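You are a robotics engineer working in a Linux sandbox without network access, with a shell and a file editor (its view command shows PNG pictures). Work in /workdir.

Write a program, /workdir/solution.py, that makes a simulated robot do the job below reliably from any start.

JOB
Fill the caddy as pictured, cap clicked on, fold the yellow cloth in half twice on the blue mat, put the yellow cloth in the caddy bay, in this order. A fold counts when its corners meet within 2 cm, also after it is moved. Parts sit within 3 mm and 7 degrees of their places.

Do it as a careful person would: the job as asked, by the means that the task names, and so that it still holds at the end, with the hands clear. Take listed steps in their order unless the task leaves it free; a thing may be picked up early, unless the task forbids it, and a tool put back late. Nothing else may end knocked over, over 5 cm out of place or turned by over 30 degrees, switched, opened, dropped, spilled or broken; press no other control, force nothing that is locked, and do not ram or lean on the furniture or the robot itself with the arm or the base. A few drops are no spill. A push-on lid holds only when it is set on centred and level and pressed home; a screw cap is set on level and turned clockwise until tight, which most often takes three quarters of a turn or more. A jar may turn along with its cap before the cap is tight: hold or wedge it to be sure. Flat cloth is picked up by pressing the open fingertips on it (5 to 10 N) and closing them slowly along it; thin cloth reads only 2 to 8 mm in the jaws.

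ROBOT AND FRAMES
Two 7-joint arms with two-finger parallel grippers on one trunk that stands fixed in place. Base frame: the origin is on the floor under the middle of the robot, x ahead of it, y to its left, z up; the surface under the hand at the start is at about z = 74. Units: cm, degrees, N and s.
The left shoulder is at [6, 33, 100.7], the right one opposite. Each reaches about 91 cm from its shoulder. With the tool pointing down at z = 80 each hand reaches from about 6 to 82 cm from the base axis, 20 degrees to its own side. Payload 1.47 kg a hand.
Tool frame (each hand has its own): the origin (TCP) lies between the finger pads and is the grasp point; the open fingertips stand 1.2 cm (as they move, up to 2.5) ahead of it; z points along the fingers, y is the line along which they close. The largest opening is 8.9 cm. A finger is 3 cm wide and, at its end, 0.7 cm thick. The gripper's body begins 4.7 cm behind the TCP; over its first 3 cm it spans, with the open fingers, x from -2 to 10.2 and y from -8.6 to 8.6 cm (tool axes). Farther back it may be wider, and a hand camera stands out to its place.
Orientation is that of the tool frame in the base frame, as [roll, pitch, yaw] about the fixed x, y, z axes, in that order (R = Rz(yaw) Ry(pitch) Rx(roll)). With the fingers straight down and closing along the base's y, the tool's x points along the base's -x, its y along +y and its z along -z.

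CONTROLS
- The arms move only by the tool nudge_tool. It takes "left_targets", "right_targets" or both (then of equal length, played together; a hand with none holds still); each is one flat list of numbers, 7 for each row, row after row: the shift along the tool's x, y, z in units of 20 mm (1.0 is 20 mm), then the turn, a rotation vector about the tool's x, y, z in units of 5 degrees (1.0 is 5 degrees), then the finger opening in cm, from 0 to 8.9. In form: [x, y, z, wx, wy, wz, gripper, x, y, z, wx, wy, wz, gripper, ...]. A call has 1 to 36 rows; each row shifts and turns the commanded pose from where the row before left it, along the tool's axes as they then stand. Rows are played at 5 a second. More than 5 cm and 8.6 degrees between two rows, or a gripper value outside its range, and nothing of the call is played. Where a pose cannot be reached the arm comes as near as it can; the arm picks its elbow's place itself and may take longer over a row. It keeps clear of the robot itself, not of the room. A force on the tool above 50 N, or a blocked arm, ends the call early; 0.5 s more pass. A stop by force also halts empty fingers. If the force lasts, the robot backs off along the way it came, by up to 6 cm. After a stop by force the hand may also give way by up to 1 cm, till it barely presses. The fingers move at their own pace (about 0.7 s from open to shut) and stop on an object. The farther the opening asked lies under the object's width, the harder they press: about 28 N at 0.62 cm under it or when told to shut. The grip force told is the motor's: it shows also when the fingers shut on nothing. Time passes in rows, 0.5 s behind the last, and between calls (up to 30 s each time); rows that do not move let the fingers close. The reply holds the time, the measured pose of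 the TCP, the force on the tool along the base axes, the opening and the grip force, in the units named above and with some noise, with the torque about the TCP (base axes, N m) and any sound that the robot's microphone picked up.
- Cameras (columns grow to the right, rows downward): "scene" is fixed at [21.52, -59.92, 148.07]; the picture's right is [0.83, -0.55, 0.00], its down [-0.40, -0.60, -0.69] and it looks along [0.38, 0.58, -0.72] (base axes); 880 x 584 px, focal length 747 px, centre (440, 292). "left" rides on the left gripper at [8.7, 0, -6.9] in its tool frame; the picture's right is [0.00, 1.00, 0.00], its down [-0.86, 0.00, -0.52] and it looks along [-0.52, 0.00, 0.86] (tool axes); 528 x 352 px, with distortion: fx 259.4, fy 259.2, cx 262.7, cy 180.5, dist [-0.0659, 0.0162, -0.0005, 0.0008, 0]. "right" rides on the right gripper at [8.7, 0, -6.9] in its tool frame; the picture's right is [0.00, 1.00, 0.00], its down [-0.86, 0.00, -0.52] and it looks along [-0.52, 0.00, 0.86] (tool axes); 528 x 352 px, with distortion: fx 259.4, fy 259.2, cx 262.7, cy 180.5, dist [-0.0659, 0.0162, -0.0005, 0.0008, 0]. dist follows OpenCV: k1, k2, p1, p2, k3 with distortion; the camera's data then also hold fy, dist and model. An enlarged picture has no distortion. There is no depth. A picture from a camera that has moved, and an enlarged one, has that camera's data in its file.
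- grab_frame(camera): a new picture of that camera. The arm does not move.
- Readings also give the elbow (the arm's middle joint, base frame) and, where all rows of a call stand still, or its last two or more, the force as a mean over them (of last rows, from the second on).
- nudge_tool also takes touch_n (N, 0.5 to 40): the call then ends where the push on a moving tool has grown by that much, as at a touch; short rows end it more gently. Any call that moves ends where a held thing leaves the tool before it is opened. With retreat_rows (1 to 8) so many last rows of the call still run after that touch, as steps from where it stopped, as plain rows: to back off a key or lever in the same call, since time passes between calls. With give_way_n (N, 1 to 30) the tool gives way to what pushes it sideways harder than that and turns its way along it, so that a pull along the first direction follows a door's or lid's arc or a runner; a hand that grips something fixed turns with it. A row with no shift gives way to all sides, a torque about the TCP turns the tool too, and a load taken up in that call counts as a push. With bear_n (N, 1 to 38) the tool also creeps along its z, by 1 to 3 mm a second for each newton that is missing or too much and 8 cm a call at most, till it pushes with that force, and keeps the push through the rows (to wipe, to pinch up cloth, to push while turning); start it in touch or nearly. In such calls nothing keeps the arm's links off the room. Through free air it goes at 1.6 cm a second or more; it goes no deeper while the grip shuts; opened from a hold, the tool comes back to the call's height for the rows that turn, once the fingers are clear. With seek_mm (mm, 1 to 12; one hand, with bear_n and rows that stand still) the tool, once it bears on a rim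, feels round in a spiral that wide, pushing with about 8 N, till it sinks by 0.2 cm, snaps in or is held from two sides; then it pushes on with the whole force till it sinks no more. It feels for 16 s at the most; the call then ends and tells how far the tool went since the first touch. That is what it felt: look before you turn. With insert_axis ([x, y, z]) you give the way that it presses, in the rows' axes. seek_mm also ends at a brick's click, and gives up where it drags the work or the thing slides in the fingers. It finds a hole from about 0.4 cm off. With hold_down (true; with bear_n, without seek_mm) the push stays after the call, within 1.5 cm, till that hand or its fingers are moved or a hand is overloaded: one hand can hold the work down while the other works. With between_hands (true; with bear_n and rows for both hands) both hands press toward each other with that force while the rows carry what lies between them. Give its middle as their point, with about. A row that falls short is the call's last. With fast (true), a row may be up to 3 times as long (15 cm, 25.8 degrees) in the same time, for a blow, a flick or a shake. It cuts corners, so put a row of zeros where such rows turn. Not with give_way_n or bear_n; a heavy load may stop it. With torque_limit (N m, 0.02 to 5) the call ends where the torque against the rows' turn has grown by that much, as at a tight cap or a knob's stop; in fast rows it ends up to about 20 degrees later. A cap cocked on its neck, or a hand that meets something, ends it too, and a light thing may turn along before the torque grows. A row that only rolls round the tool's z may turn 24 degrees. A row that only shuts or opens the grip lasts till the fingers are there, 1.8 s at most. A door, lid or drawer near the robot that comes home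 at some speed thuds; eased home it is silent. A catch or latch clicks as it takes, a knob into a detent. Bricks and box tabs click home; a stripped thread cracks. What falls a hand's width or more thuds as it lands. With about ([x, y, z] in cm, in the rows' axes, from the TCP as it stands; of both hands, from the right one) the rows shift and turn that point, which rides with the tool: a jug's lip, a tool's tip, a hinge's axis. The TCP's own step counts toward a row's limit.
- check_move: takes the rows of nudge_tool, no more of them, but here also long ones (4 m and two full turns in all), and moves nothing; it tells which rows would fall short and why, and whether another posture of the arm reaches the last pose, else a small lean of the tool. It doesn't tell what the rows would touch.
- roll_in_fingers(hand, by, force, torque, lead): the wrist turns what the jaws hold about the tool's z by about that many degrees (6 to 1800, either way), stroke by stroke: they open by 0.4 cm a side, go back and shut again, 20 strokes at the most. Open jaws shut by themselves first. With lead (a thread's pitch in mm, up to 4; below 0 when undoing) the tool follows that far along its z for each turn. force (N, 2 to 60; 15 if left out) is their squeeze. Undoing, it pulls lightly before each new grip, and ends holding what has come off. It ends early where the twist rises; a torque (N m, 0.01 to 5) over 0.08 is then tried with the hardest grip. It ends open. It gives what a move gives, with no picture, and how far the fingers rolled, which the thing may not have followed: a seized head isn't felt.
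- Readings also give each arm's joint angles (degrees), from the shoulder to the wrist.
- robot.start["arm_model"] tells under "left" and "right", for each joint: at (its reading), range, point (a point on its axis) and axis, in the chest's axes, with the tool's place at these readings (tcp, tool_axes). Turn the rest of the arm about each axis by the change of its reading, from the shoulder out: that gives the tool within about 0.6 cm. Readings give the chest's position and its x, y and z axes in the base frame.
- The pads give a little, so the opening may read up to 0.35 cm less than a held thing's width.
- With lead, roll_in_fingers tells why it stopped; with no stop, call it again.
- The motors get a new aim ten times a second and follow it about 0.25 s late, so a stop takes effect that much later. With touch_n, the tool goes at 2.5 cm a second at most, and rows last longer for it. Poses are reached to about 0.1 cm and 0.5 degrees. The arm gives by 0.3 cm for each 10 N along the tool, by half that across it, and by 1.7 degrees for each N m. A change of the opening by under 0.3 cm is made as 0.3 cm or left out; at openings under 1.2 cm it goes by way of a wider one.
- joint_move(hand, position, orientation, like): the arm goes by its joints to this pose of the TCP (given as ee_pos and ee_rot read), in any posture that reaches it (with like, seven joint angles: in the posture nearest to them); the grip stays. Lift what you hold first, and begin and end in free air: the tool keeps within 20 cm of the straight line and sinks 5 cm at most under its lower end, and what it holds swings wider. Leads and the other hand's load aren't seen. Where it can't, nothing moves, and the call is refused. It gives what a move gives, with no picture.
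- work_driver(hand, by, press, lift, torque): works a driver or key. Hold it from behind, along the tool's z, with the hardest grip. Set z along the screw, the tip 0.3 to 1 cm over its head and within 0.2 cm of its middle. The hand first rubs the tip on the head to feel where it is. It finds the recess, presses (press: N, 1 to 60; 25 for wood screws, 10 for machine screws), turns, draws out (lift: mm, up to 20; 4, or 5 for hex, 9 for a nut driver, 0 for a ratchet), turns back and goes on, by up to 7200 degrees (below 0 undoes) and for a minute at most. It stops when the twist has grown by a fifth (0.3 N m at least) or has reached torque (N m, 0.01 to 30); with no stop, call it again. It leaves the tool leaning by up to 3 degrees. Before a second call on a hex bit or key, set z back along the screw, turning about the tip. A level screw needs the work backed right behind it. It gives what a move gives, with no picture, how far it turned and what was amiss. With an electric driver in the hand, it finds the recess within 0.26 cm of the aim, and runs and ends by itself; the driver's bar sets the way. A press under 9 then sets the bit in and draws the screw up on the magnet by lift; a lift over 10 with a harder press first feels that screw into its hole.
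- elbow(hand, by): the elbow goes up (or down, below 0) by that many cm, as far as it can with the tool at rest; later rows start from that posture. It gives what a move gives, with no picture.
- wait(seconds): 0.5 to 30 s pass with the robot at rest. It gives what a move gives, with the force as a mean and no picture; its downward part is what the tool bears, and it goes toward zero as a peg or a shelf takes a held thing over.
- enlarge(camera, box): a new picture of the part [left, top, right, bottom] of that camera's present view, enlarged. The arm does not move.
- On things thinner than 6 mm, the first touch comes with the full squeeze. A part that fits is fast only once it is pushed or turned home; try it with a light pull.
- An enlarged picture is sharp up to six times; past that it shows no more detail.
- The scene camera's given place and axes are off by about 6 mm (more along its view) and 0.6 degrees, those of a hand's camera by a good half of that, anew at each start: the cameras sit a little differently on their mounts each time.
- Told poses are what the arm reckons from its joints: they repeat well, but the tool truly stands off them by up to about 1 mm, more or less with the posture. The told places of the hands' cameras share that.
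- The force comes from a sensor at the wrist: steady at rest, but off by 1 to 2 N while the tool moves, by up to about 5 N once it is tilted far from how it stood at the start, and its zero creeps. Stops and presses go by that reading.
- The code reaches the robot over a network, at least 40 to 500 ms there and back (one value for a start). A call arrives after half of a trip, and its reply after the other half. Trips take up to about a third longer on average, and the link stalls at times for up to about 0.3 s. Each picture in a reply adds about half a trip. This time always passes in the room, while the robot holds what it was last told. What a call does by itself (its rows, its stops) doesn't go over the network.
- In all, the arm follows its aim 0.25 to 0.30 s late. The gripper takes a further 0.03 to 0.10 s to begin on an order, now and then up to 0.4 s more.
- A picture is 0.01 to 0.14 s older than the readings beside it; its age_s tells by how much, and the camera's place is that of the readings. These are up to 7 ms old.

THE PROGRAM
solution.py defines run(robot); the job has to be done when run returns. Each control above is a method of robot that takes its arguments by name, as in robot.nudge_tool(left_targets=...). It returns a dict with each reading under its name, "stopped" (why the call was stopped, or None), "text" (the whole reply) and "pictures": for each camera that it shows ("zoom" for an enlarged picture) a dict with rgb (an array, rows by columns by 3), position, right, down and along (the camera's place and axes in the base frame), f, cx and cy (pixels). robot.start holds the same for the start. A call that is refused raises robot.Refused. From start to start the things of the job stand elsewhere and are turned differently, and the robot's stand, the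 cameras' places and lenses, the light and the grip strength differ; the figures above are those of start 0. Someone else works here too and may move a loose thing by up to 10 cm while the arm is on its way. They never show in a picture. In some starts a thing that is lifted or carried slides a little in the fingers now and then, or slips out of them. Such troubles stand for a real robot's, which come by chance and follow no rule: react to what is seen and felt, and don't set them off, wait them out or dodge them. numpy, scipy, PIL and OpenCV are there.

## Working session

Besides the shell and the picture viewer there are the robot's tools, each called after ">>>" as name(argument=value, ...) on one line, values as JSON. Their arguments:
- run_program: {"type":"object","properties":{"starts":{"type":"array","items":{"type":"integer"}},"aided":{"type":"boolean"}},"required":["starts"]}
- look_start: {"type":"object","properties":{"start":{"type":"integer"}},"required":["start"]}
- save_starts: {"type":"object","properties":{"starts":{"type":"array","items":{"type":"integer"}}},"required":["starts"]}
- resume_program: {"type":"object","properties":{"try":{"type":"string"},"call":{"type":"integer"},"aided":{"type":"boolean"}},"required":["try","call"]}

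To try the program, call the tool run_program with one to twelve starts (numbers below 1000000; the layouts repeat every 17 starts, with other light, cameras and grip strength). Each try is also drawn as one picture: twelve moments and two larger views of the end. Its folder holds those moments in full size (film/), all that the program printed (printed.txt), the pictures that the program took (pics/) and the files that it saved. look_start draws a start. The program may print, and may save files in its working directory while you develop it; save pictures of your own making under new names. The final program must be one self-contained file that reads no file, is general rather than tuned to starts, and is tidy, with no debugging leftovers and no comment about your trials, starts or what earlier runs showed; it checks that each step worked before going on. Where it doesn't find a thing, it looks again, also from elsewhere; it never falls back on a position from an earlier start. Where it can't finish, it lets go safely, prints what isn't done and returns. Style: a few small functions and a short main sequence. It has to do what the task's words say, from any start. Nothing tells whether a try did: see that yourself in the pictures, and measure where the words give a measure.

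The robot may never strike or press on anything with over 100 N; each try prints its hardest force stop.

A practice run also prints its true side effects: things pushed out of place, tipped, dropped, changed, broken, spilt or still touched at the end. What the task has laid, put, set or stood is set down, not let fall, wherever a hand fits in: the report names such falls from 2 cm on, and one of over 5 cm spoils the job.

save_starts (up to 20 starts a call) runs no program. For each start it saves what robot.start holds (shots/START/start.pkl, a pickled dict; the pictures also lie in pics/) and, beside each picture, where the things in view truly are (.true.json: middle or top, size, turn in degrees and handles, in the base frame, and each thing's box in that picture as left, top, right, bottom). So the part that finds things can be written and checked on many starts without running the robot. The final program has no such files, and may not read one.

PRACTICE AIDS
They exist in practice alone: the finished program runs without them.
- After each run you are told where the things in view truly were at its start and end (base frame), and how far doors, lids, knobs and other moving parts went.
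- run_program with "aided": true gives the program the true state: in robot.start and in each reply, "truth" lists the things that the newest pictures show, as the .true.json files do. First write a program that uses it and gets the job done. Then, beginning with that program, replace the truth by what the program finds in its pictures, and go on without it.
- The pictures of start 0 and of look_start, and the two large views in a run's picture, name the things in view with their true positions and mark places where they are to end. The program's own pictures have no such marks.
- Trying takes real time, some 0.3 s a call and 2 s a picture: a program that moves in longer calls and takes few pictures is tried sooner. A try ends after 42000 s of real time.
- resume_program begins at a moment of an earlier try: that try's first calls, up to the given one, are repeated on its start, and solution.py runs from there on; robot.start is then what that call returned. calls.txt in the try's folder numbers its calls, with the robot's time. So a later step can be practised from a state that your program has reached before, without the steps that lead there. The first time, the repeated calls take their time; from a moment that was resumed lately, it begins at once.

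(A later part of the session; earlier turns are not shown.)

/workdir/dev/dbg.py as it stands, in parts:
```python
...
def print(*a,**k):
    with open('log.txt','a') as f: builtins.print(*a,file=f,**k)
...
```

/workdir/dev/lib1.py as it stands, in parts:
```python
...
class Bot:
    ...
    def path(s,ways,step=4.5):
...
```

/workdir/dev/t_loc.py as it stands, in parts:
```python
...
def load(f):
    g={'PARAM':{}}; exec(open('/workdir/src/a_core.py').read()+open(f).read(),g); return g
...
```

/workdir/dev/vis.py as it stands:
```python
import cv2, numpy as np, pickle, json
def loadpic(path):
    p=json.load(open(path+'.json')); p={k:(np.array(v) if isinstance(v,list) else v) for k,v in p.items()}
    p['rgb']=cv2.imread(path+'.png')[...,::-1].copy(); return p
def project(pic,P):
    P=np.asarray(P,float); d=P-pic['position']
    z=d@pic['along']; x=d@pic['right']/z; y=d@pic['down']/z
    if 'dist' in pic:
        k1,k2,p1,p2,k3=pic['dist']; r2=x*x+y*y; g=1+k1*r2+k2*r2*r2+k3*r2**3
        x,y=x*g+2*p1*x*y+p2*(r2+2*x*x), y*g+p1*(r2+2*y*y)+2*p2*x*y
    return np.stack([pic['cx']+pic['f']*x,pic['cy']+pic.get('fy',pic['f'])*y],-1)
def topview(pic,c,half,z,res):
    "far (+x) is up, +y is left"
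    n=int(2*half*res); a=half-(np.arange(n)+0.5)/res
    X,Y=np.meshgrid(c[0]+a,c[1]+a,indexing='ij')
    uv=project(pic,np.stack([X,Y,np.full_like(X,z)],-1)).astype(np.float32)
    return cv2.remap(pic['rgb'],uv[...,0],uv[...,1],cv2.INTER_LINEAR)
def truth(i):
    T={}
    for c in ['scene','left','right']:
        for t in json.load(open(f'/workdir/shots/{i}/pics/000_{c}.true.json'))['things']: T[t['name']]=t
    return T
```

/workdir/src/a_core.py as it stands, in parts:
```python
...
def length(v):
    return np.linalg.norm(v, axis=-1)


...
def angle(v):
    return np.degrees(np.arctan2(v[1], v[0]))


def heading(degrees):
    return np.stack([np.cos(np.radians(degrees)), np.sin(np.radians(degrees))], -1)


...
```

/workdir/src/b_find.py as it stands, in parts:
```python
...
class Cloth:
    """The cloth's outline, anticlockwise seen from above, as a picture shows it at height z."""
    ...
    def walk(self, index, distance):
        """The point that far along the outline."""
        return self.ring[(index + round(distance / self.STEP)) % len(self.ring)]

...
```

```bash
cd /workdir; for d in runs/041_*; do echo "== $d $(grep LAYOUT $d/log.txt | cut -c1-130)"; awk '/^EDGE/{n++} n>=2' $d/log.txt | grep -E "EDGE|gripped|laid|SEE|END|!!" | sed -e 's/array//g' | cut -c1-230; done
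```

```text
== runs/041_start0 LAYOUT 0 {'zoom': 1, 'rounds': 7, 'lax': 1, 'off': 1.5, 'h': 5, 'setback': 2.5} edge 34.72499999999997
EDGE {'right': Grip(y=15.683517456054688, yaw=90, splay=0)} 45 |32.9,12.0,-1.8 32.3,11.8,-1.0 32.4,10.0,-1.1 32.8,12.8,-1.7| gap 2.8/2.9
  gripped r w1.31 f28 Fz3 |33.1,12.3,2.4 32.8,11.8,3.7 33.0,10.1,3.1 32.9,12.9,2.5| gap 2.8/2.9
  laid r w0.45 f28 Fz4 [ 49.37 -11.76  78.13 -82.44  21.81   2.9 ] |49.3,-8.4,3.9 46.8,-8.6,4.0 45.9,-7.9,2.8 48.4,-8.9,4.0| gap 3.4/3.6
  SEE [ 51.53 -13.45] area 179 w 14.83 d 16.42 full 0.736 turn 2.9 |47.1,-8.3,2.0 44.5,-8.3,3.9 45.3,-6.5,3.1 46.4,-8.8,2.9| gap 2.6/3.2 330.7 22:11
== runs/041_start1 LAYOUT 1 {'zoom': 1, 'rounds': 7, 'lax': 1, 'off': 0, 'h': 5, 'setback': 1} edge 29.724999999999973
EDGE {'right': Grip(y=15.559478759765625, yaw=90, splay=0)} 40 |27.6,9.0,-1.5 27.4,10.0,-0.5 28.0,10.3,-1.5 27.6,10.7,-1.4| gap 1.7/1.7
  gripped r w0.43 f18 Fz-0 |27.4,8.9,2.3 27.9,9.9,3.1 27.8,10.6,1.7 27.8,10.8,2.3| gap 1.9/1.9
  laid r w0.43 f18 Fz1 [45.31 -9.46 78.34 85.08 21.83 -1.78] |43.1,-15.5,3.6 44.6,-15.0,4.5 44.2,-14.3,3.3 44.1,-14.0,3.8| gap 1.8/1.8
  SEE [49.02 -8.65] area 227 w 15.47 d 15.38 full 0.953 turn -4.4 |41.6,-15.7,1.6 42.0,-14.8,2.3 41.5,-13.7,2.6 41.6,-13.8,2.7| gap 2.0/2.2 355.2 22:14
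== runs/041_start11 LAYOUT 11 {'zoom': 1, 'rounds': 7, 'lax': 1, 'two': 1, 'h': 8} edge 49.67499999999997
EDGE {'right': Grip(y=7.225961685180664, yaw=90, splay=0)} 45 |49.2,3.6,0.2 49.1,1.7,0.1 46.5,7.1,-0.9 49.3,3.6,0.0| gap 6.0/6.1
  gripped r w0.40 f28 Fz1 |49.5,3.6,1.3 49.3,1.7,1.3 47.4,7.0,3.9 49.5,3.8,1.0| gap 5.6/6.2
  laid r w0.35 f28 Fz1 [ 64.52 -30.68  78.18  90.12  21.9   -0.06] |64.7,-34.3,2.1 64.5,-36.2,2.1 64.2,-31.0,5.3 64.7,-34.1,1.8| gap 5.2/6.1
  SEE [ 69.91 -28.57] area 236 w 16.31 d 16.46 full 0.880 turn -5.2 |63.2,-34.3,0.7 63.5,-36.3,0.8 61.2,-31.1,0.7 63.2,-34.3,0.5| gap 5.7/5.7 443.3 22:20
== runs/041_start14 LAYOUT 14 {'zoom': 1, 'rounds': 7, 'lax': 1, 'off': 1.5, 'h': 10, 'setback': 1} edge 49.67499999999997
EDGE {'right': Grip(y=9.968252182006836, yaw=90, splay=0)} 45 |49.2,5.5,0.2 49.6,3.2,0.3 49.4,4.3,1.0 49.2,5.9,0.0| gap 2.7/2.7
  gripped r w0.36 f28 Fz-0 |49.5,5.5,1.3 49.7,3.2,0.9 49.6,4.2,1.6 49.5,6.0,1.1| gap 2.8/2.8
  laid r w0.33 f28 Fz0 [ 64.61 -19.32  78.16  89.86  22.1    0.15] |64.9,-23.7,2.3 65.3,-26.1,1.5 65.3,-25.0,2.2 64.9,-23.1,1.8| gap 3.0/3.0
  SEE [ 71.01 -18.43] area 225 w 15.63 d 15.59 full 0.923 turn -2.5 |62.8,-23.6,0.7 64.4,-26.1,0.7 64.2,-24.9,1.4 62.8,-23.2,0.5| gap 3.3/3.3 294.3 22:07
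== runs/041_start16 LAYOUT 16 {'zoom': 1, 'rounds': 7, 'lax': 1, 'off': 1.5, 'h': 5, 'setback': 2.5} edge 39.674999999999976
EDGE {'right': Grip(y=19.67749786376953, yaw=90, splay=0)} 45 |37.5,17.9,-1.1 37.4,14.1,-1.1 37.2,14.6,-0.7 37.8,18.1,-1.0| gap 4.0/4.0
  gripped r w0.44 f19 Fz0 |38.1,18.0,2.8 37.7,14.1,2.4 38.0,14.5,3.2 38.3,18.3,2.5| gap 4.2/4.2
  laid r w0.44 f19 Fz1 [ 60.65  -6.99  78.17 -91.08  22.29  -0.52] |60.8,-5.4,4.0 61.8,-1.2,4.2 58.3,-2.6,3.2 61.0,-5.8,3.8| gap 4.7/4.7
  SEE [63.2  -8.73] area 238 w 16.77 d 15.51 full 0.915 turn 1.6 |57.0,-5.8,3.6 56.6,-1.3,3.3 56.3,-1.7,3.4 58.0,-5.6,2.9| gap 4.5/4.5 301.0 22:08
== runs/041_start2 LAYOUT 2 {'zoom': 1, 'rounds': 7, 'lax': 1, 'off': 2.5, 'h': 5, 'setback': 2.5} edge 39.574999999999974
EDGE {'right': Grip(y=9.137929916381836, yaw=90, splay=0)} 45 |37.3,4.3,-1.3 37.2,5.7,-0.8 38.0,4.7,-1.6 37.5,5.7,-1.6| gap 1.4/1.5
  gripped r w0.39 f28 Fz-0 |37.3,4.4,2.5 37.7,5.6,3.6 37.9,4.8,2.1 37.7,5.8,2.7| gap 1.5/1.7
  laid r w0.39 f28 Fz2 [ 72.26 -33.34  78.13  -0.4    0.15  22.1 ] |67.2,-33.2,4.5 68.6,-33.6,4.6 68.0,-32.6,3.8 68.9,-33.0,4.3| gap 1.7/1.7
  SEE [ 73.72 -30.15] area 172 w 16.20 d 13.55 full 0.786 turn -1.7 |67.1,-36.5,2.1 68.6,-36.8,3.0 68.1,-35.6,1.8 69.0,-36.3,2.3| gap 1.9/1.9 406.7 22:16
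== runs/041_start3 LAYOUT 3 {'zoom': 1, 'rounds': 7, 'lax': 1, 'off': 1.5, 'h': 7, 'setback': 2.5} edge 24.674999999999976
== runs/041_start4 LAYOUT 4 {'zoom': 1, 'rounds': 7, 'lax': 1, 'two': 1, 'h': 8} edge 39.72499999999997
EDGE {'right': Grip(y=9.620808601379395, yaw=90, splay=0)} 45 |37.1,6.1,-1.5 37.4,4.7,-0.4 37.5,5.0,-0.1 37.4,6.3,-1.5| gap 1.6/1.9
  gripped r w0.43 f28 Fz1 |37.5,6.2,2.7 38.0,4.7,2.1 38.7,4.9,3.1 37.9,6.7,2.3| gap 2.0/2.1
  laid r w0.43 f28 Fz2 [ 64.73 -22.16  78.23   6.66   2.79 -22.13] |61.3,-21.8,4.3 59.6,-22.1,3.3 59.9,-23.1,4.1 61.8,-21.9,3.8| gap 2.2/2.3
  SEE [ 67.32 -26.32] area 223 w 15.58 d 15.12 full 0.948 turn 6.0 |60.6,-19.2,0.8 59.2,-20.5,0.8 59.6,-20.6,1.0 60.9,-19.2,0.5| gap 2.1/2.2 322.4 22:09
== runs/041_start5 LAYOUT 5 {'zoom': 1, 'rounds': 7, 'lax': 1, 'off': 0, 'h': 7, 'setback': 3.5} edge 39.67499999999997
== runs/041_start7 LAYOUT 7 {'zoom': 1, 'rounds': 7, 'lax': 1, 'off': 2.5, 'h': 7, 'setback': 1} edge 34.87499999999997
EDGE {'right': Grip(y=10.900962829589844, yaw=90, splay=0)} 45 |32.6,5.2,-0.9 32.4,4.5,-0.4 32.3,4.6,-0.3 32.8,5.5,-0.9| gap 1.1/1.2
  gripped r w0.40 f28 Fz0 |33.0,5.2,2.2 33.1,4.6,2.6 33.3,4.7,3.2 33.0,5.7,1.6| gap 1.1/1.9
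  laid r w0.40 f28 Fz3 [ 60.31 -30.09  78.28   0.28  -0.21  22.1 ] |55.0,-30.9,3.9 55.3,-33.0,2.9 55.5,-33.3,3.0 55.1,-29.2,4.0| gap 4.1/4.2
  SEE [ 61.24 -27.  ] area 210 w 15.26 d 14.62 full 0.940 turn -4.0 |54.5,-33.1,2.0 53.7,-33.4,2.1 53.9,-33.5,2.2 54.7,-32.2,1.3| gap 1.6/1.8 282.4 22:06
== runs/041_start8 LAYOUT 8 {'zoom': 1, 'rounds': 7, 'lax': 1, 'off': 1.5, 'h': 4, 'setback': 2.5} edge 49.574999999999974
EDGE {'right': Grip(y=8.550100326538086, yaw=90, splay=0)} 45 |49.2,4.3,0.0 48.7,4.7,0.6 48.9,3.6,0.1 48.9,4.7,0.1| gap 1.1/1.2
  gripped r w0.36 f28 Fz-1 |49.2,4.5,0.4 49.2,4.7,2.1 49.2,3.6,1.5 49.0,5.0,0.8| gap 1.4/1.7
  laid r w0.33 f28 Fz-1 [ 67.62 -17.35  78.5   97.86  21.57   3.18] |68.2,-21.3,1.2 68.9,-21.0,3.2 68.6,-22.1,2.6 68.0,-20.8,2.1| gap 1.4/2.1
  SEE [ 73.65 -15.6 ] area 198 w 13.53 d 15.84 full 0.922 turn 6.5 |67.6,-21.5,0.6 67.0,-21.3,1.5 67.2,-22.3,1.0 67.0,-21.2,0.6| gap 1.1/1.2 367.9 22:11
== runs/041_start9 LAYOUT 9 {'zoom': 1, 'rounds': 7, 'lax': 1, 'off': 1.5, 'h': 5, 'setback': 3.5} edge 29.624999999999975
```

```bash
cd /workdir; cat dev/seq.py dev/pairs2.py tmp/t1.py; for d in runs/041_*; do echo "$d spreads $(grep -c ^SPREAD $d/log.txt) $(grep -E '^UPSET|^END' $d/log.txt | cut -c1-50 | tr '\n' ';')"; done; grep -E "SEE|SPREAD|UPSET|freed|pinched" runs/041_start5/log.txt runs/041_start9/log.txt | sed 's/array//g; s/runs.041_start//; s/.log.txt//' | cut -c1-190
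```

```text
import sys,glob,re; sys.path.insert(0,'/workdir'); sys.path.insert(0,'/workdir/dev')
from vis import *
from montage import montage
# usage: seq.py run starts first cols px [half] [montage cols]: top views of the cloth pictures (first<0: from the end)
run=sys.argv[1]; cols=int(sys.argv[4]); first=int(sys.argv[3]); px=int(sys.argv[5]); half=float(sys.argv[6]) if len(sys.argv)>6 else 19; ims=[];lab=[]
for s in sys.argv[2].split(','):
    d=f'/workdir/runs/{run}_start{s}'; fs=[f for f in sorted(glob.glob(d+'/pics/*.png')) if '/000_' not in f and f.endswith(('left.png','right.png'))]
    log=open(d+'/log.txt').read(); see=re.findall(r'SEE \[\s*(\S+)\s+(\S+?)\s*\]',log)
    ids=re.findall(r'SEE .* #(\d+)',log)
    row=list(zip([fs[int(i)] for i in ids] if ids else fs[7:],see))[first:][:cols]
    for f,c in row: ims.append(topview(loadpic(f[:-4]),np.array(c,float),half,74.2,px/half/2)[:px,:px,::-1].copy()); lab.append(s+':'+f.split('/')[-1][:3])
    if len(sys.argv)<=7:
        for _ in range(cols-len(row)): ims.append(ims[-1]*0); lab.append('')
montage(ims,int(sys.argv[7]) if len(sys.argv)>7 else cols,'/workdir/tmp/m.png',1,lab)
import sys,pickle; sys.path.insert(0,'/workdir/dev')
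from vis import *
g={'PARAM':{}}
exec(open('/workdir/src/a_core.py').read()+open('/workdir/src/b_find.py').read(),g); globals().update(g)
np.set_printoptions(precision=2,suppress=True,linewidth=200)
D=pickle.load(open('/workdir/tmp/data2.pkl','rb'))
rows=[]
for d in D:
    c=Cloth.__new__(Cloth); c.__dict__=d['cloth']; d['C']=c
    if np.linalg.norm(c.middle-d['mid'])>1: continue
    idx=np.arange(len(c.ring))
    def bl(r): return (angle((c.walk(idx,-r)-c.ring).T)-angle((c.walk(idx,r)-c.ring).T))%360
    b=bl(2.5); b1=bl(1.0); b5=bl(5)
    cand=np.flatnonzero((b==minimum_filter1d(b,25,mode='wrap'))&(b<150))
    for i in cand:
        dist=length(d['c'][:,:2]-c.ring[i]); 
        near=np.arange(i-5,i+6)%len(idx)
        rows.append((d['n'],c.area,b[i],b1[near].min(),b5[i],dist.min()))
R=np.array(rows); print(len(R))
for name,sel in (('heap',R[:,1]<480),('flat',R[:,1]>=480)):
  print(name)
  for col,nm in ((2,'b2.5'),(3,'b1'),(4,'b5')):
    print(' ',nm,' '.join('%d:%.2f(%d)'%(lo,(R[s,5]<1.3).mean(),s.sum()) for lo in range(40,170,10) for s in [sel&(R[:,col]>=lo)&(R[:,col]<lo+10)] if s.sum()))
print(D[5]['c'])
import sys,glob,time,re,json; sys.path.insert(0,'/workdir/dev')
from vis import *
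N={'PARAM':{}}; exec(open('/workdir/src/a_core.py').read()+open('/workdir/src/b_find.py').read(),N); globals().update(N)
np.set_printoptions(precision=2,suppress=True,linewidth=200)
def shots(d,ns):
    L=open(f'/workdir/runs/{d}/log.txt').read().split('\n'); mount=np.array(L[0][L[0].index('[')+1:L[0].index(']')].split(),float)[5:]
    return [Shot(loadpic(f'/workdir/runs/{d}/pics/{n:03d}_right'),mount) for n in ns]
sh=shots('044_start25',(55,58)); P=np.array([61.7,-31.3,76.3])
pl=grid(P,7,.3,74).reshape(-1,3)
for s in ([sh[0]],[sh[1]],sh): print(find_lying(s,POT,pl))
ax=at(heading(192),0); foot=P-ax*2.1; m=model_of(POT,0,True)
for s in sh:
    c=s.colour(foot+m[3]@part_frames(s,foot[None],ax[None])[0]); print(cv2.cvtColor(c[None],cv2.COLOR_RGB2HSV)[0].T); print(edge_steps(s,foot[None],ax[None],m,.2))
sh=shots('044_start17',(287,289)); P=np.array([43.3,11.7,74.1]); m=model_of(BRUSH,0,False)
for s in sh:
    c=s.colour(P+m[3]@part_frames(s,P[None],UP[None])[0]); print(cv2.cvtColor(c[None],cv2.COLOR_RGB2HSV)[0].T)
runs/041_start0 spreads 3 
runs/041_start1 spreads 5 UPSET the cloth is not in the fingers;
runs/041_start11 spreads 5 UPSET the cloth is not in the fingers;
runs/041_start14 spreads 2 
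runs/041_start16 spreads 2 
runs/041_start2 spreads 4 
runs/041_start3 spreads 2 END stopped in row 9 (right hand): the arm was blo;
runs/041_start4 spreads 2 
runs/041_start5 spreads 3 UPSET stopped in row 9 (right hand): the held thin;UPSET a hand fell short;END stopped in row 7 (right hand): the force on th;
runs/041_start7 spreads 2 
runs/041_start8 spreads 4 UPSET stopped in row 3 (left hand): the held thing;
runs/041_start9 spreads 7 UPSET stopped in row 21 (right hand): the force on;END the cloth is not folded;
5:  SEE [62.36 49.12] area 203 w 18.05 d 19.32 full 0.581 turn 40.9 |68.3,56.6,0.4 60.3,53.8,0.1 55.4,42.1,0.6 74.6,50.2,0.1| gap 20.8/20.8 40.2 21:43
5:  SEE [52.09 17.13] area 356 w 30.08 d 19.34 full 0.611 turn -2.5 |50.8,32.4,0.2 45.6,30.3,0.2 42.4,2.1,0.2 62.1,14.1,0.3| gap 31.4/31.4 58.3 21:44
5:SPREAD -60 (Pinch(spot=([59.51, 15.53]), yaw=42.45676525652721, lean=([0., 0.])), Pinch(spot=([43.39,  5.01]), yaw=1.223220964426633, lean=([0., 0.]))) (90, 90) 19.256314644462787
5:  pinched l w0.28 f6 Fz7 r w0.17 f7 Fz7 [([42.5,  0. , -0. ]), ([1.3, 0.2, 0.1])] |50.3,31.5,0.2 45.1,29.1,0.2 42.3,3.8,0.2 61.1,15.2,0.2| gap 28.8/28.8
5:  freed l w0.28 f6 Fz-0 r w0.17 f6 Fz0
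5:UPSET stopped in row 9 (right hand): the held thing left the tool; the commanded pose is now the measured one
5:  SEE [48.31 19.17] area 205 w 17.80 d 17.21 full 0.669 turn -41.0 |49.3,26.5,0.2 43.8,24.3,0.2 55.0,15.5,0.2 57.4,22.0,0.2| gap 14.2/14.2 84.8 21:48
5:SPREAD -60 (Pinch(spot=([56.43, 22.35]), yaw=42.07133998985248, lean=([0., 0.])), Pinch(spot=([47.65,  9.85]), yaw=39.41716516806575, lean=([0., 0.]))) (90, 90) 15.27589378361788
5:  pinched l w0.32 f28 Fz10 r w0.63 f11 Fz7 [([42.1 ,  0.36,  0.05]), ([39.4 ,  0.3 ,  0.11])] |48.8,26.7,0.2 43.5,23.3,0.2 56.1,8.6,0.2 56.4,22.2,0.7| gap 19.5/19.5
5:  freed l w0.28 f28 Fz-0 r w0.63 f10 Fz0
5:  SEE [58.57 13.26] area 343 w 24.44 d 21.89 full 0.641 turn 23.8 |43.5,19.7,0.2 57.0,5.7,0.3 73.2,13.2,0.2 63.9,22.0,1.0| gap 30.4/30.4 116.7 21:52
5:SPREAD 180 (Pinch(spot=([45.94, 17.89]), yaw=-155.02696221940204, lean=([0., 0.])), Pinch(spot=([46.53, 19.65]), yaw=-61.90188458475193, lean=([0., 0.]))) (90, 90) 1.8612312856803803
5:UPSET a hand fell short
9:  SEE [49.21 38.31] area 185 w 19.45 d 15.89 full 0.599 turn -7.0 |52.0,47.0,0.1 44.3,44.3,0.1 40.1,30.7,1.1 58.0,41.9,0.1| gap 21.1/21.1 42.0 21:43
9:  SEE [41.78 22.91] area 272 w 28.39 d 15.98 full 0.601 turn 5.3 |43.4,35.2,1.5 37.6,33.5,0.2 35.2,7.8,0.2 49.9,25.9,0.5| gap 28.6/28.6 60.8 21:45
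9:SPREAD -60 (Pinch(spot=([47.06, 25.97]), yaw=69.25160763115552, lean=([0., 0.])), Pinch(spot=([36.17, 10.67]), yaw=11.318530386826568, lean=([0., 0.]))) (90, 90) 18.7719190804338
9:  pinched l w0.30 f4 Fz7 r w0.34 f5 Fz7 [([69.3 , -0.15,  0.16]), ([11.3 ,  0.06,  0.22])] |43.1,35.2,1.5 37.3,33.1,0.3 35.3,7.7,0.2 48.7,26.4,0.2| gap 28.6/28.6
9:  freed l w0.30 f3 Fz0 r w0.30 f4 Fz-0
9:  SEE [45.77 21.73] area 651 w 26.63 d 28.45 full 0.859 turn -4.3 |32.5,36.3,0.1 37.2,12.4,0.2 56.2,15.6,0.2 60.9,32.2,0.2| gap 31.5/31.5 95.1 21:49
9:SPREAD 180 (Pinch(spot=([35.03, 34.61]), yaw=88.07925740679545, lean=([0., 0.])), Pinch(spot=([36.81, 11.07]), yaw=126.87250680306367, lean=([0., 0.]))) (90, 90) 23.607204080727893
9:  pinched l w0.34 f3 Fz5 r w0.46 f9 Fz9 [([88.3 , -0.2 , -0.09]), ([126.7 ,   0.34,  -0.12])] |34.0,36.3,0.1 36.5,12.0,0.2 55.5,15.9,0.2 60.0,32.7,0.3| gap 31.3/31.3
9:  freed l w0.23 f28 Fz-0 r w0.46 f8 Fz-0
9:  SEE [47.97 19.16] area 581 w 29.34 d 24.22 full 0.817 turn 7.7 |55.3,35.0,0.3 57.3,10.7,0.4 37.7,3.7,1.3 34.2,29.2,0.2| gap 35.9/35.9 130.6 21:53
9:SPREAD 180 (Pinch(spot=([37.02, 28.5 ]), yaw=97.8423367597188, lean=([0., 0.])), Pinch(spot=([40.38,  4.6 ]), yaw=86.34775621717142, lean=([0., 0.]))) (90, 90) 24.135394524216586
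9:  pinched l w0.27 f8 Fz5 r w0.30 f8 Fz8 [([98.  , -0.07, -0.21]), ([86.5 ,  0.4 , -0.02])] |54.0,35.0,0.3 56.3,10.8,0.5 40.3,2.9,0.5 35.9,29.3,0.2| gap 34.9/34.9
9:  freed l w0.27 f8 Fz-0 r w0.27 f6 Fz-0
9:  SEE [45.69 23.03] area 746 w 29.37 d 26.74 full 0.949 turn -6.2 |33.8,39.3,0.1 32.2,10.7,1.1 55.9,7.0,1.0 55.4,35.4,0.3| gap 39.1/39.1 164.1 21:56
9:SPREAD 180 (Pinch(spot=([36.39, 37.68]), yaw=84.91446648835053, lean=([0., 0.])), Pinch(spot=([56.54,  9.8 ]), yaw=164.1525693500234, lean=([0., 0.]))) (90, 90) 34.40413166087985
9:  pinched l w0.30 f5 Fz7 r w0.27 f8 Fz9 [([85.  , -0.19,  0.12]), ([164.2 ,   0.19,  -0.05])] |35.5,39.2,0.0 33.0,10.7,1.1 56.2,9.3,0.3 53.8,34.3,0.4| gap 36.4/36.4
9:  freed l w0.27 f4 Fz0 r w0.27 f7 Fz-0
9:  SEE [48.29 21.55] area 366 w 33.60 d 20.58 full 0.530 turn 0.2 |56.4,38.8,0.1 37.8,22.3,1.1 53.9,8.6,0.7 46.6,26.2,0.2| gap 30.3/30.3 201.6 21:59
9:SPREAD 180 (Pinch(spot=([54.04, 34.75]), yaw=47.5882762159673, lean=([0., 0.])), Pinch(spot=([53.58,  6.93]), yaw=138.87261375352023, lean=([0., 0.]))) (90, 90) 27.824347068370283
9:UPSET stopped in row 21 (right hand): the force on the tool passed its limit at 54 N (the readings are from after the stop); the commanded pose is now the measured one
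9:  SEE [48.37 22.1 ] area 376 w 34.37 d 20.72 full 0.528 turn -1.6 |57.9,39.5,0.1 37.9,22.1,1.1 53.0,8.3,0.3 46.5,26.1,0.2| gap 31.6/31.6 220.0 22:00
9:SPREAD 180 (Pinch(spot=([57.4 , 35.71]), yaw=32.121407974645734, lean=([0., 0.])), Pinch(spot=([56.12,  9.32]), yaw=-124.09898812916246, lean=([0., 0.]))) (90, 90) 26.41517690526837
9:  pinched l w0.42 f28 Fz8 r w0.46 f28 Fz7 [([31.7 ,  0.16, -0.26]), ([-124.1 ,    0.28,    0.41])] |58.4,38.5,0.1 38.8,21.4,1.1 55.3,7.9,0.5 46.4,25.6,0.2| gap 30.8/30.8
9:  freed l w0.34 f28 Fz-0 r w0.42 f28 Fz-0
9:  SEE [52.71 20.57] area 246 w 33.22 d 15.56 full 0.477 turn 10.5 |55.5,38.2,0.1 45.1,17.1,0.2 60.4,7.9,1.2 50.7,21.2,0.2| gap 30.7/30.7 256.3 22:04
9:  SEE [53.08 20.23] area 255 w 33.00 d 16.42 full 0.470 turn 14.1 |55.5,38.2,0.1 45.1,17.1,0.2 60.4,7.9,1.2 50.7,21.2,0.2| gap 30.7/30.7 257.7 22:04
9:SPREAD 180 (Pinch(spot=([57.61, 35.  ]), yaw=69.91061599691855, lean=([0., 0.])), Pinch(spot=([60.88,  7.82]), yaw=40.35715666497245, lean=([0., 0.]))) (90, 0) 27.377902505385407
9:  pinched l w0.30 f28 Fz8 r w0.84 f25 Fz7 [([70.1 , -0.32,  0.01]), ([40.2 ,  0.31,  0.26])] |57.2,37.5,0.1 45.5,16.2,0.3 61.0,7.9,0.5 50.9,21.0,0.2| gap 29.8/29.8
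9:  freed l w0.30 f28 Fz-0 r w0.57 f18 Fz0
```

```bash
cd /workdir; cat > dev/pairs3.py <<'E'
import sys,pickle; sys.path.insert(0,'/workdir/dev')
from vis import *
g={'PARAM':{}}
exec(open('/workdir/src/a_core.py').read()+open('/workdir/src/b_find.py').read(),g); globals().update(g)
np.set_printoptions(precision=2,suppress=True,linewidth=200)
D=pickle.load(open('/workdir/tmp/data2.pkl','rb')); print(D[5].keys(), D[5]['n'])
X=[];Y=[];G=[];I=[]
for k,d in enumerate(D):
    c=Cloth.__new__(Cloth); c.__dict__=d['cloth']
    if np.linalg.norm(c.middle-d['mid'])>1 or d['n']==0 or c.area<230 or (c.fullness>0.93 and c.area<480): continue
    idx=np.arange(len(c.ring))
    b=(angle((c.walk(idx,-2.5)-c.ring).T)-angle((c.walk(idx,2.5)-c.ring).T))%360
    cand=np.flatnonzero((b==minimum_filter1d(b,25,mode='wrap'))&(b<140))
    for i in cand:
      for j in cand:
        p=(j-i)%len(idx)*0.1; dd=length(c.ring[j]-c.ring[i])
        if i==j or p>len(idx)*0.05+3 or dd<16 or dd>32: continue
        di=length(d['c'][:,:2]-c.ring[i]); dj=length(d['c'][:,:2]-c.ring[j])
        ok=max(di.min(),dj.min())<1.6 and (di.argmin()-dj.argmin())%2==1
        face=angle(c.ring[j]-c.ring[i])-90
        seg=np.roll(c.ring,-i,0)[:(j-i)%len(idx)]; off=(seg-c.ring[i])@heading(face)
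        q=np.abs(b[[i,j]]-95)
        X.append([1,np.maximum(q-10,0).sum()/20,max(29-dd,0)/5,max(dd-30.3,0),(p-dd)/5,off.max()/3,-off.min()/3,(d['n']==1)*np.cos(np.radians(face+60)),(d['n']>1)*np.cos(np.radians(face-180)),(d['n']>1)*np.cos(np.radians(2*face)),c.area/800]); Y.append(ok); G.append(k); I.append((d['n'],c.area,face,dd))
X,Y,G,I=map(np.array,(X,Y,G,I)); from scipy.optimize import minimize
for cols in (range(11),[0,1,2,3,4,7,8,9,10],[0,1,2,3,4,7,8,10],[0,1,2,3,4,10]):
    Z=X[:,cols]; w=minimize(lambda w:np.logaddexp(0,-(2*Y-1)*(Z@w)).sum()+0.1*w@w,np.zeros(Z.shape[1])).x; print(w)
    for name,sel in (('drag',I[:,0]==1),('heap',(I[:,0]>1)&(I[:,1]<560)),('flat',(I[:,0]>1)&(I[:,1]>=560))):
        r=[(Y[G==k][(Z@w)[G==k].argmax()],Y[G==k].any()) for k in np.unique(G[sel])]; print('  ',name,len(r),np.mean(r,0))
E
python3 dev/pairs3.py
```

```text
dict_keys(['f', 'n', 'mid', 'c', 'k', 'run', 'cloth']) 5
[ 0.65 -0.35 -0.8  -2.98 -0.3  -1.19  1.82  2.56  1.45  0.4  -0.3 ]
   drag 53 [0.89 1.  ]
   heap 29 [0.31 0.66]
   flat 137 [0.91 0.99]
[-0.86 -0.35 -0.12 -3.53 -0.69  1.82  1.17  0.5   0.9 ]
   drag 53 [0.98 1.  ]
   heap 29 [0.31 0.66]
   flat 137 [0.91 0.99]
[-0.64 -0.33 -0.22 -3.56 -0.71  1.8   1.21  0.63]
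   drag 53 [1. 1.]
   heap 29 [0.28 0.66]
   flat 137 [0.91 0.99]
[ 0.18 -0.51 -0.23 -4.12 -0.8  -0.15]
   drag 53 [0.72 1.  ]
   heap 29 [0.31 0.66]
   flat 137 [0.5  0.99]
```

```bash
cd /workdir; for k in 8 14; do awk '/^EDGE/{n++} n>=1' runs/041_start$k/log.txt | grep -E "SLIDE|SEE|EDGE" | sed 's/array//g' | cut -c1-220; done; grep -E "EDGE|!!|SLIDE" runs/041_start3/log.txt | cut -c1-250; grep -E "!!" runs/041_start{16,5,1}/log.txt | cut -c1-250
```

```text
EDGE {'left': Grip(y=8.546884536743164, yaw=90, splay=0)} 45 |77.2,3.2,0.2 48.1,3.1,-0.7 47.6,2.9,-0.9 76.4,3.0,0.3| gap 29.6/29.6
  SEE [71.53 10.03] area 217 w 15.28 d 14.95 full 0.949 turn 1.0 |78.2,3.3,0.2 78.2,3.0,0.8 78.9,3.0,0.3 77.7,3.0,0.3| gap 1.2/1.2 288.9 22:04
SLIDE [71.53 10.03] ((([61.57, 12.03]), 0), (([61.57, 12.03]), -90)) [71.61  9.24 76.49 90.91  0.33 -8.2 ] |78.2,3.2,0.2 78.2,2.9,0.8 78.9,2.9,0.3 77.8,2.9,0.3| gap 1.1/1.1
  SEE [64.64 11.05] area 217 w 15.06 d 15.04 full 0.958 turn 37.7 |63.3,1.6,0.2 62.6,1.6,0.8 63.5,0.9,0.3 62.8,1.7,0.3| gap 1.1/1.2 312.4 22:06
SLIDE [64.64 11.05] ((([55.76, 11.05]), 0),) [ 64.67  11.15  76.34 127.7    0.22   0.04] |63.3,1.6,0.2 62.6,1.6,0.8 63.5,0.8,0.3 62.8,1.7,0.3| gap 1.2/1.3
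  SEE [55.72 11.12] area 227 w 15.36 d 15.41 full 0.959 turn 0.5 |49.2,4.3,0.0 48.7,4.7,0.6 48.9,3.6,0.1 48.9,4.7,0.1| gap 1.1/1.2 333.8 22:07
EDGE {'right': Grip(y=8.550100326538086, yaw=90, splay=0)} 45 |49.2,4.3,0.0 48.7,4.7,0.6 48.9,3.6,0.1 48.9,4.7,0.1| gap 1.1/1.2
  SEE [ 73.65 -15.6 ] area 198 w 13.53 d 15.84 full 0.922 turn 6.5 |67.6,-21.5,0.6 67.0,-21.3,1.5 67.2,-22.3,1.0 67.0,-21.2,0.6| gap 1.1/1.2 367.9 22:11
EDGE {'left': Grip(y=8.465385437011719, yaw=90, splay=0)} 45 |76.6,2.7,0.5 47.8,2.8,-1.0 47.8,3.4,-2.1 76.3,2.7,0.2| gap 28.8/28.9
  SEE [72.27  9.62] area 212 w 15.29 d 15.20 full 0.911 turn 0.0 |77.7,2.6,0.4 80.0,3.0,0.5 79.8,3.5,0.9 77.2,2.6,0.2| gap 2.8/2.8 218.2 22:00
SLIDE [72.27  9.62] ((([61.67, 11.62]), 0), (([61.67, 11.62]), -90)) [ 72.45   9.08  76.68  90.04   0.3  -14.9 ] |77.7,2.5,0.4 80.0,2.9,0.5 79.9,3.5,1.3 77.2,2.5,0.2| gap 2.9/3.1
  SEE [65.23 10.97] area 218 w 15.56 d 14.85 full 0.943 turn 45.0 |64.0,2.1,0.4 66.0,0.7,0.4 65.0,1.4,1.1 63.7,2.3,0.2| gap 2.8/2.8 241.3 22:02
SLIDE [65.23 10.97] ((([56.3 , 10.97]), 0),) [ 65.25  11.09  76.36 135.1   -0.07   0.07] |64.0,2.1,0.4 66.0,0.7,0.4 65.0,1.4,1.1 63.7,2.3,0.2| gap 2.8/2.8
  SEE [55.94 11.02] area 226 w 15.86 d 15.36 full 0.929 turn 0.7 |49.2,5.5,0.2 49.6,3.2,0.3 49.4,4.3,1.0 49.2,5.9,0.0| gap 2.7/2.7 261.9 22:03
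EDGE {'right': Grip(y=9.968252182006836, yaw=90, splay=0)} 45 |49.2,5.5,0.2 49.6,3.2,0.3 49.4,4.3,1.0 49.2,5.9,0.0| gap 2.7/2.7
  SEE [ 71.01 -18.43] area 225 w 15.63 d 15.59 full 0.923 turn -2.5 |62.8,-23.6,0.7 64.4,-26.1,0.7 64.2,-24.9,1.4 62.8,-23.2,0.5| gap 3.3/3.3 294.3 22:07
SLIDE [41.23  9.85] ((array([36.51,  9.85]), 0),) [41.34  9.91 76.2  90.1   0.1  -0.2 ] |56.2,2.4,0.5 27.0,2.8,0.3 26.5,3.1,0.2 56.0,2.7,0.2| gap 29.7/29.7
   !! None right hand would fall short: row 8 (row 8: the arm would meet the robot's body; short by 1.8 cm and 0.0 degrees; another posture of the arm reaches th
   !! None right hand would fall short: row 7 (row 7: the arm would meet the robot's body; short by 1.3 cm and 0.0 degrees; another posture of the arm reaches th
   !! None right hand would fall short: row 7 (row 7: the arm would meet the robot's body; short by 0.6 cm and 0.0 degrees; another posture of the arm reaches th
EDGE {'right': Grip(y=8.34999942779541, yaw=90, splay=0)} 30 |51.9,2.5,0.5 22.9,2.7,-0.8 22.8,3.1,-1.6 51.7,2.8,0.2| gap 29.1/29.2
   !! 202.0 stopped in row 9 (right hand): the arm was blocked (arm near the robot's body); the commanded pose is now the 
runs/041_start16/log.txt:   !! None left hand would fall short: row 5, 6, 7, 8 (row 5: the arm would meet the robot's body; short by 1.1 cm and 3.0 degrees; another posture of the arm re
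runs/041_start16/log.txt:   !! None left hand would fall short: row 5, 6, 7 (row 5: the arm would meet the robot's body; short by 4.1 cm and 0.0 degrees; another posture of the arm reach
runs/041_start16/log.txt:   !! None left hand would fall short: row 5, 6, 7 (row 5: the arm would meet the robot's body; short by 0.7 cm and 0.0 degrees; another posture of the arm reach
runs/041_start5/log.txt:   !! 73.4 stopped in row 9 (right hand): the held thing left the tool; the commanded pose is now the measured one
runs/041_start5/log.txt:   !! 120.4 left hand out of reach, approached as far as the arm can: row 15 (row 15: the arm would meet the other arm; short by 1.0 cm and 4.0 degrees)
runs/041_start5/log.txt:   !! 122.7 left hand out of reach, approached as far as the arm can: row 1 (row 1: the arm would meet the other arm; short by 1.8 cm and 0.0 degrees)
runs/041_start5/log.txt:   !! 124.6 stopped in row 7 (right hand): the force on the tool passed its limit at 61 N (the readings are from after the
runs/041_start1/log.txt:   !! None right hand would fall short: row 6 (row 6: the arm would meet the other arm; short by 2.0 cm and 0.0 degrees; another posture of the arm reaches the l
```

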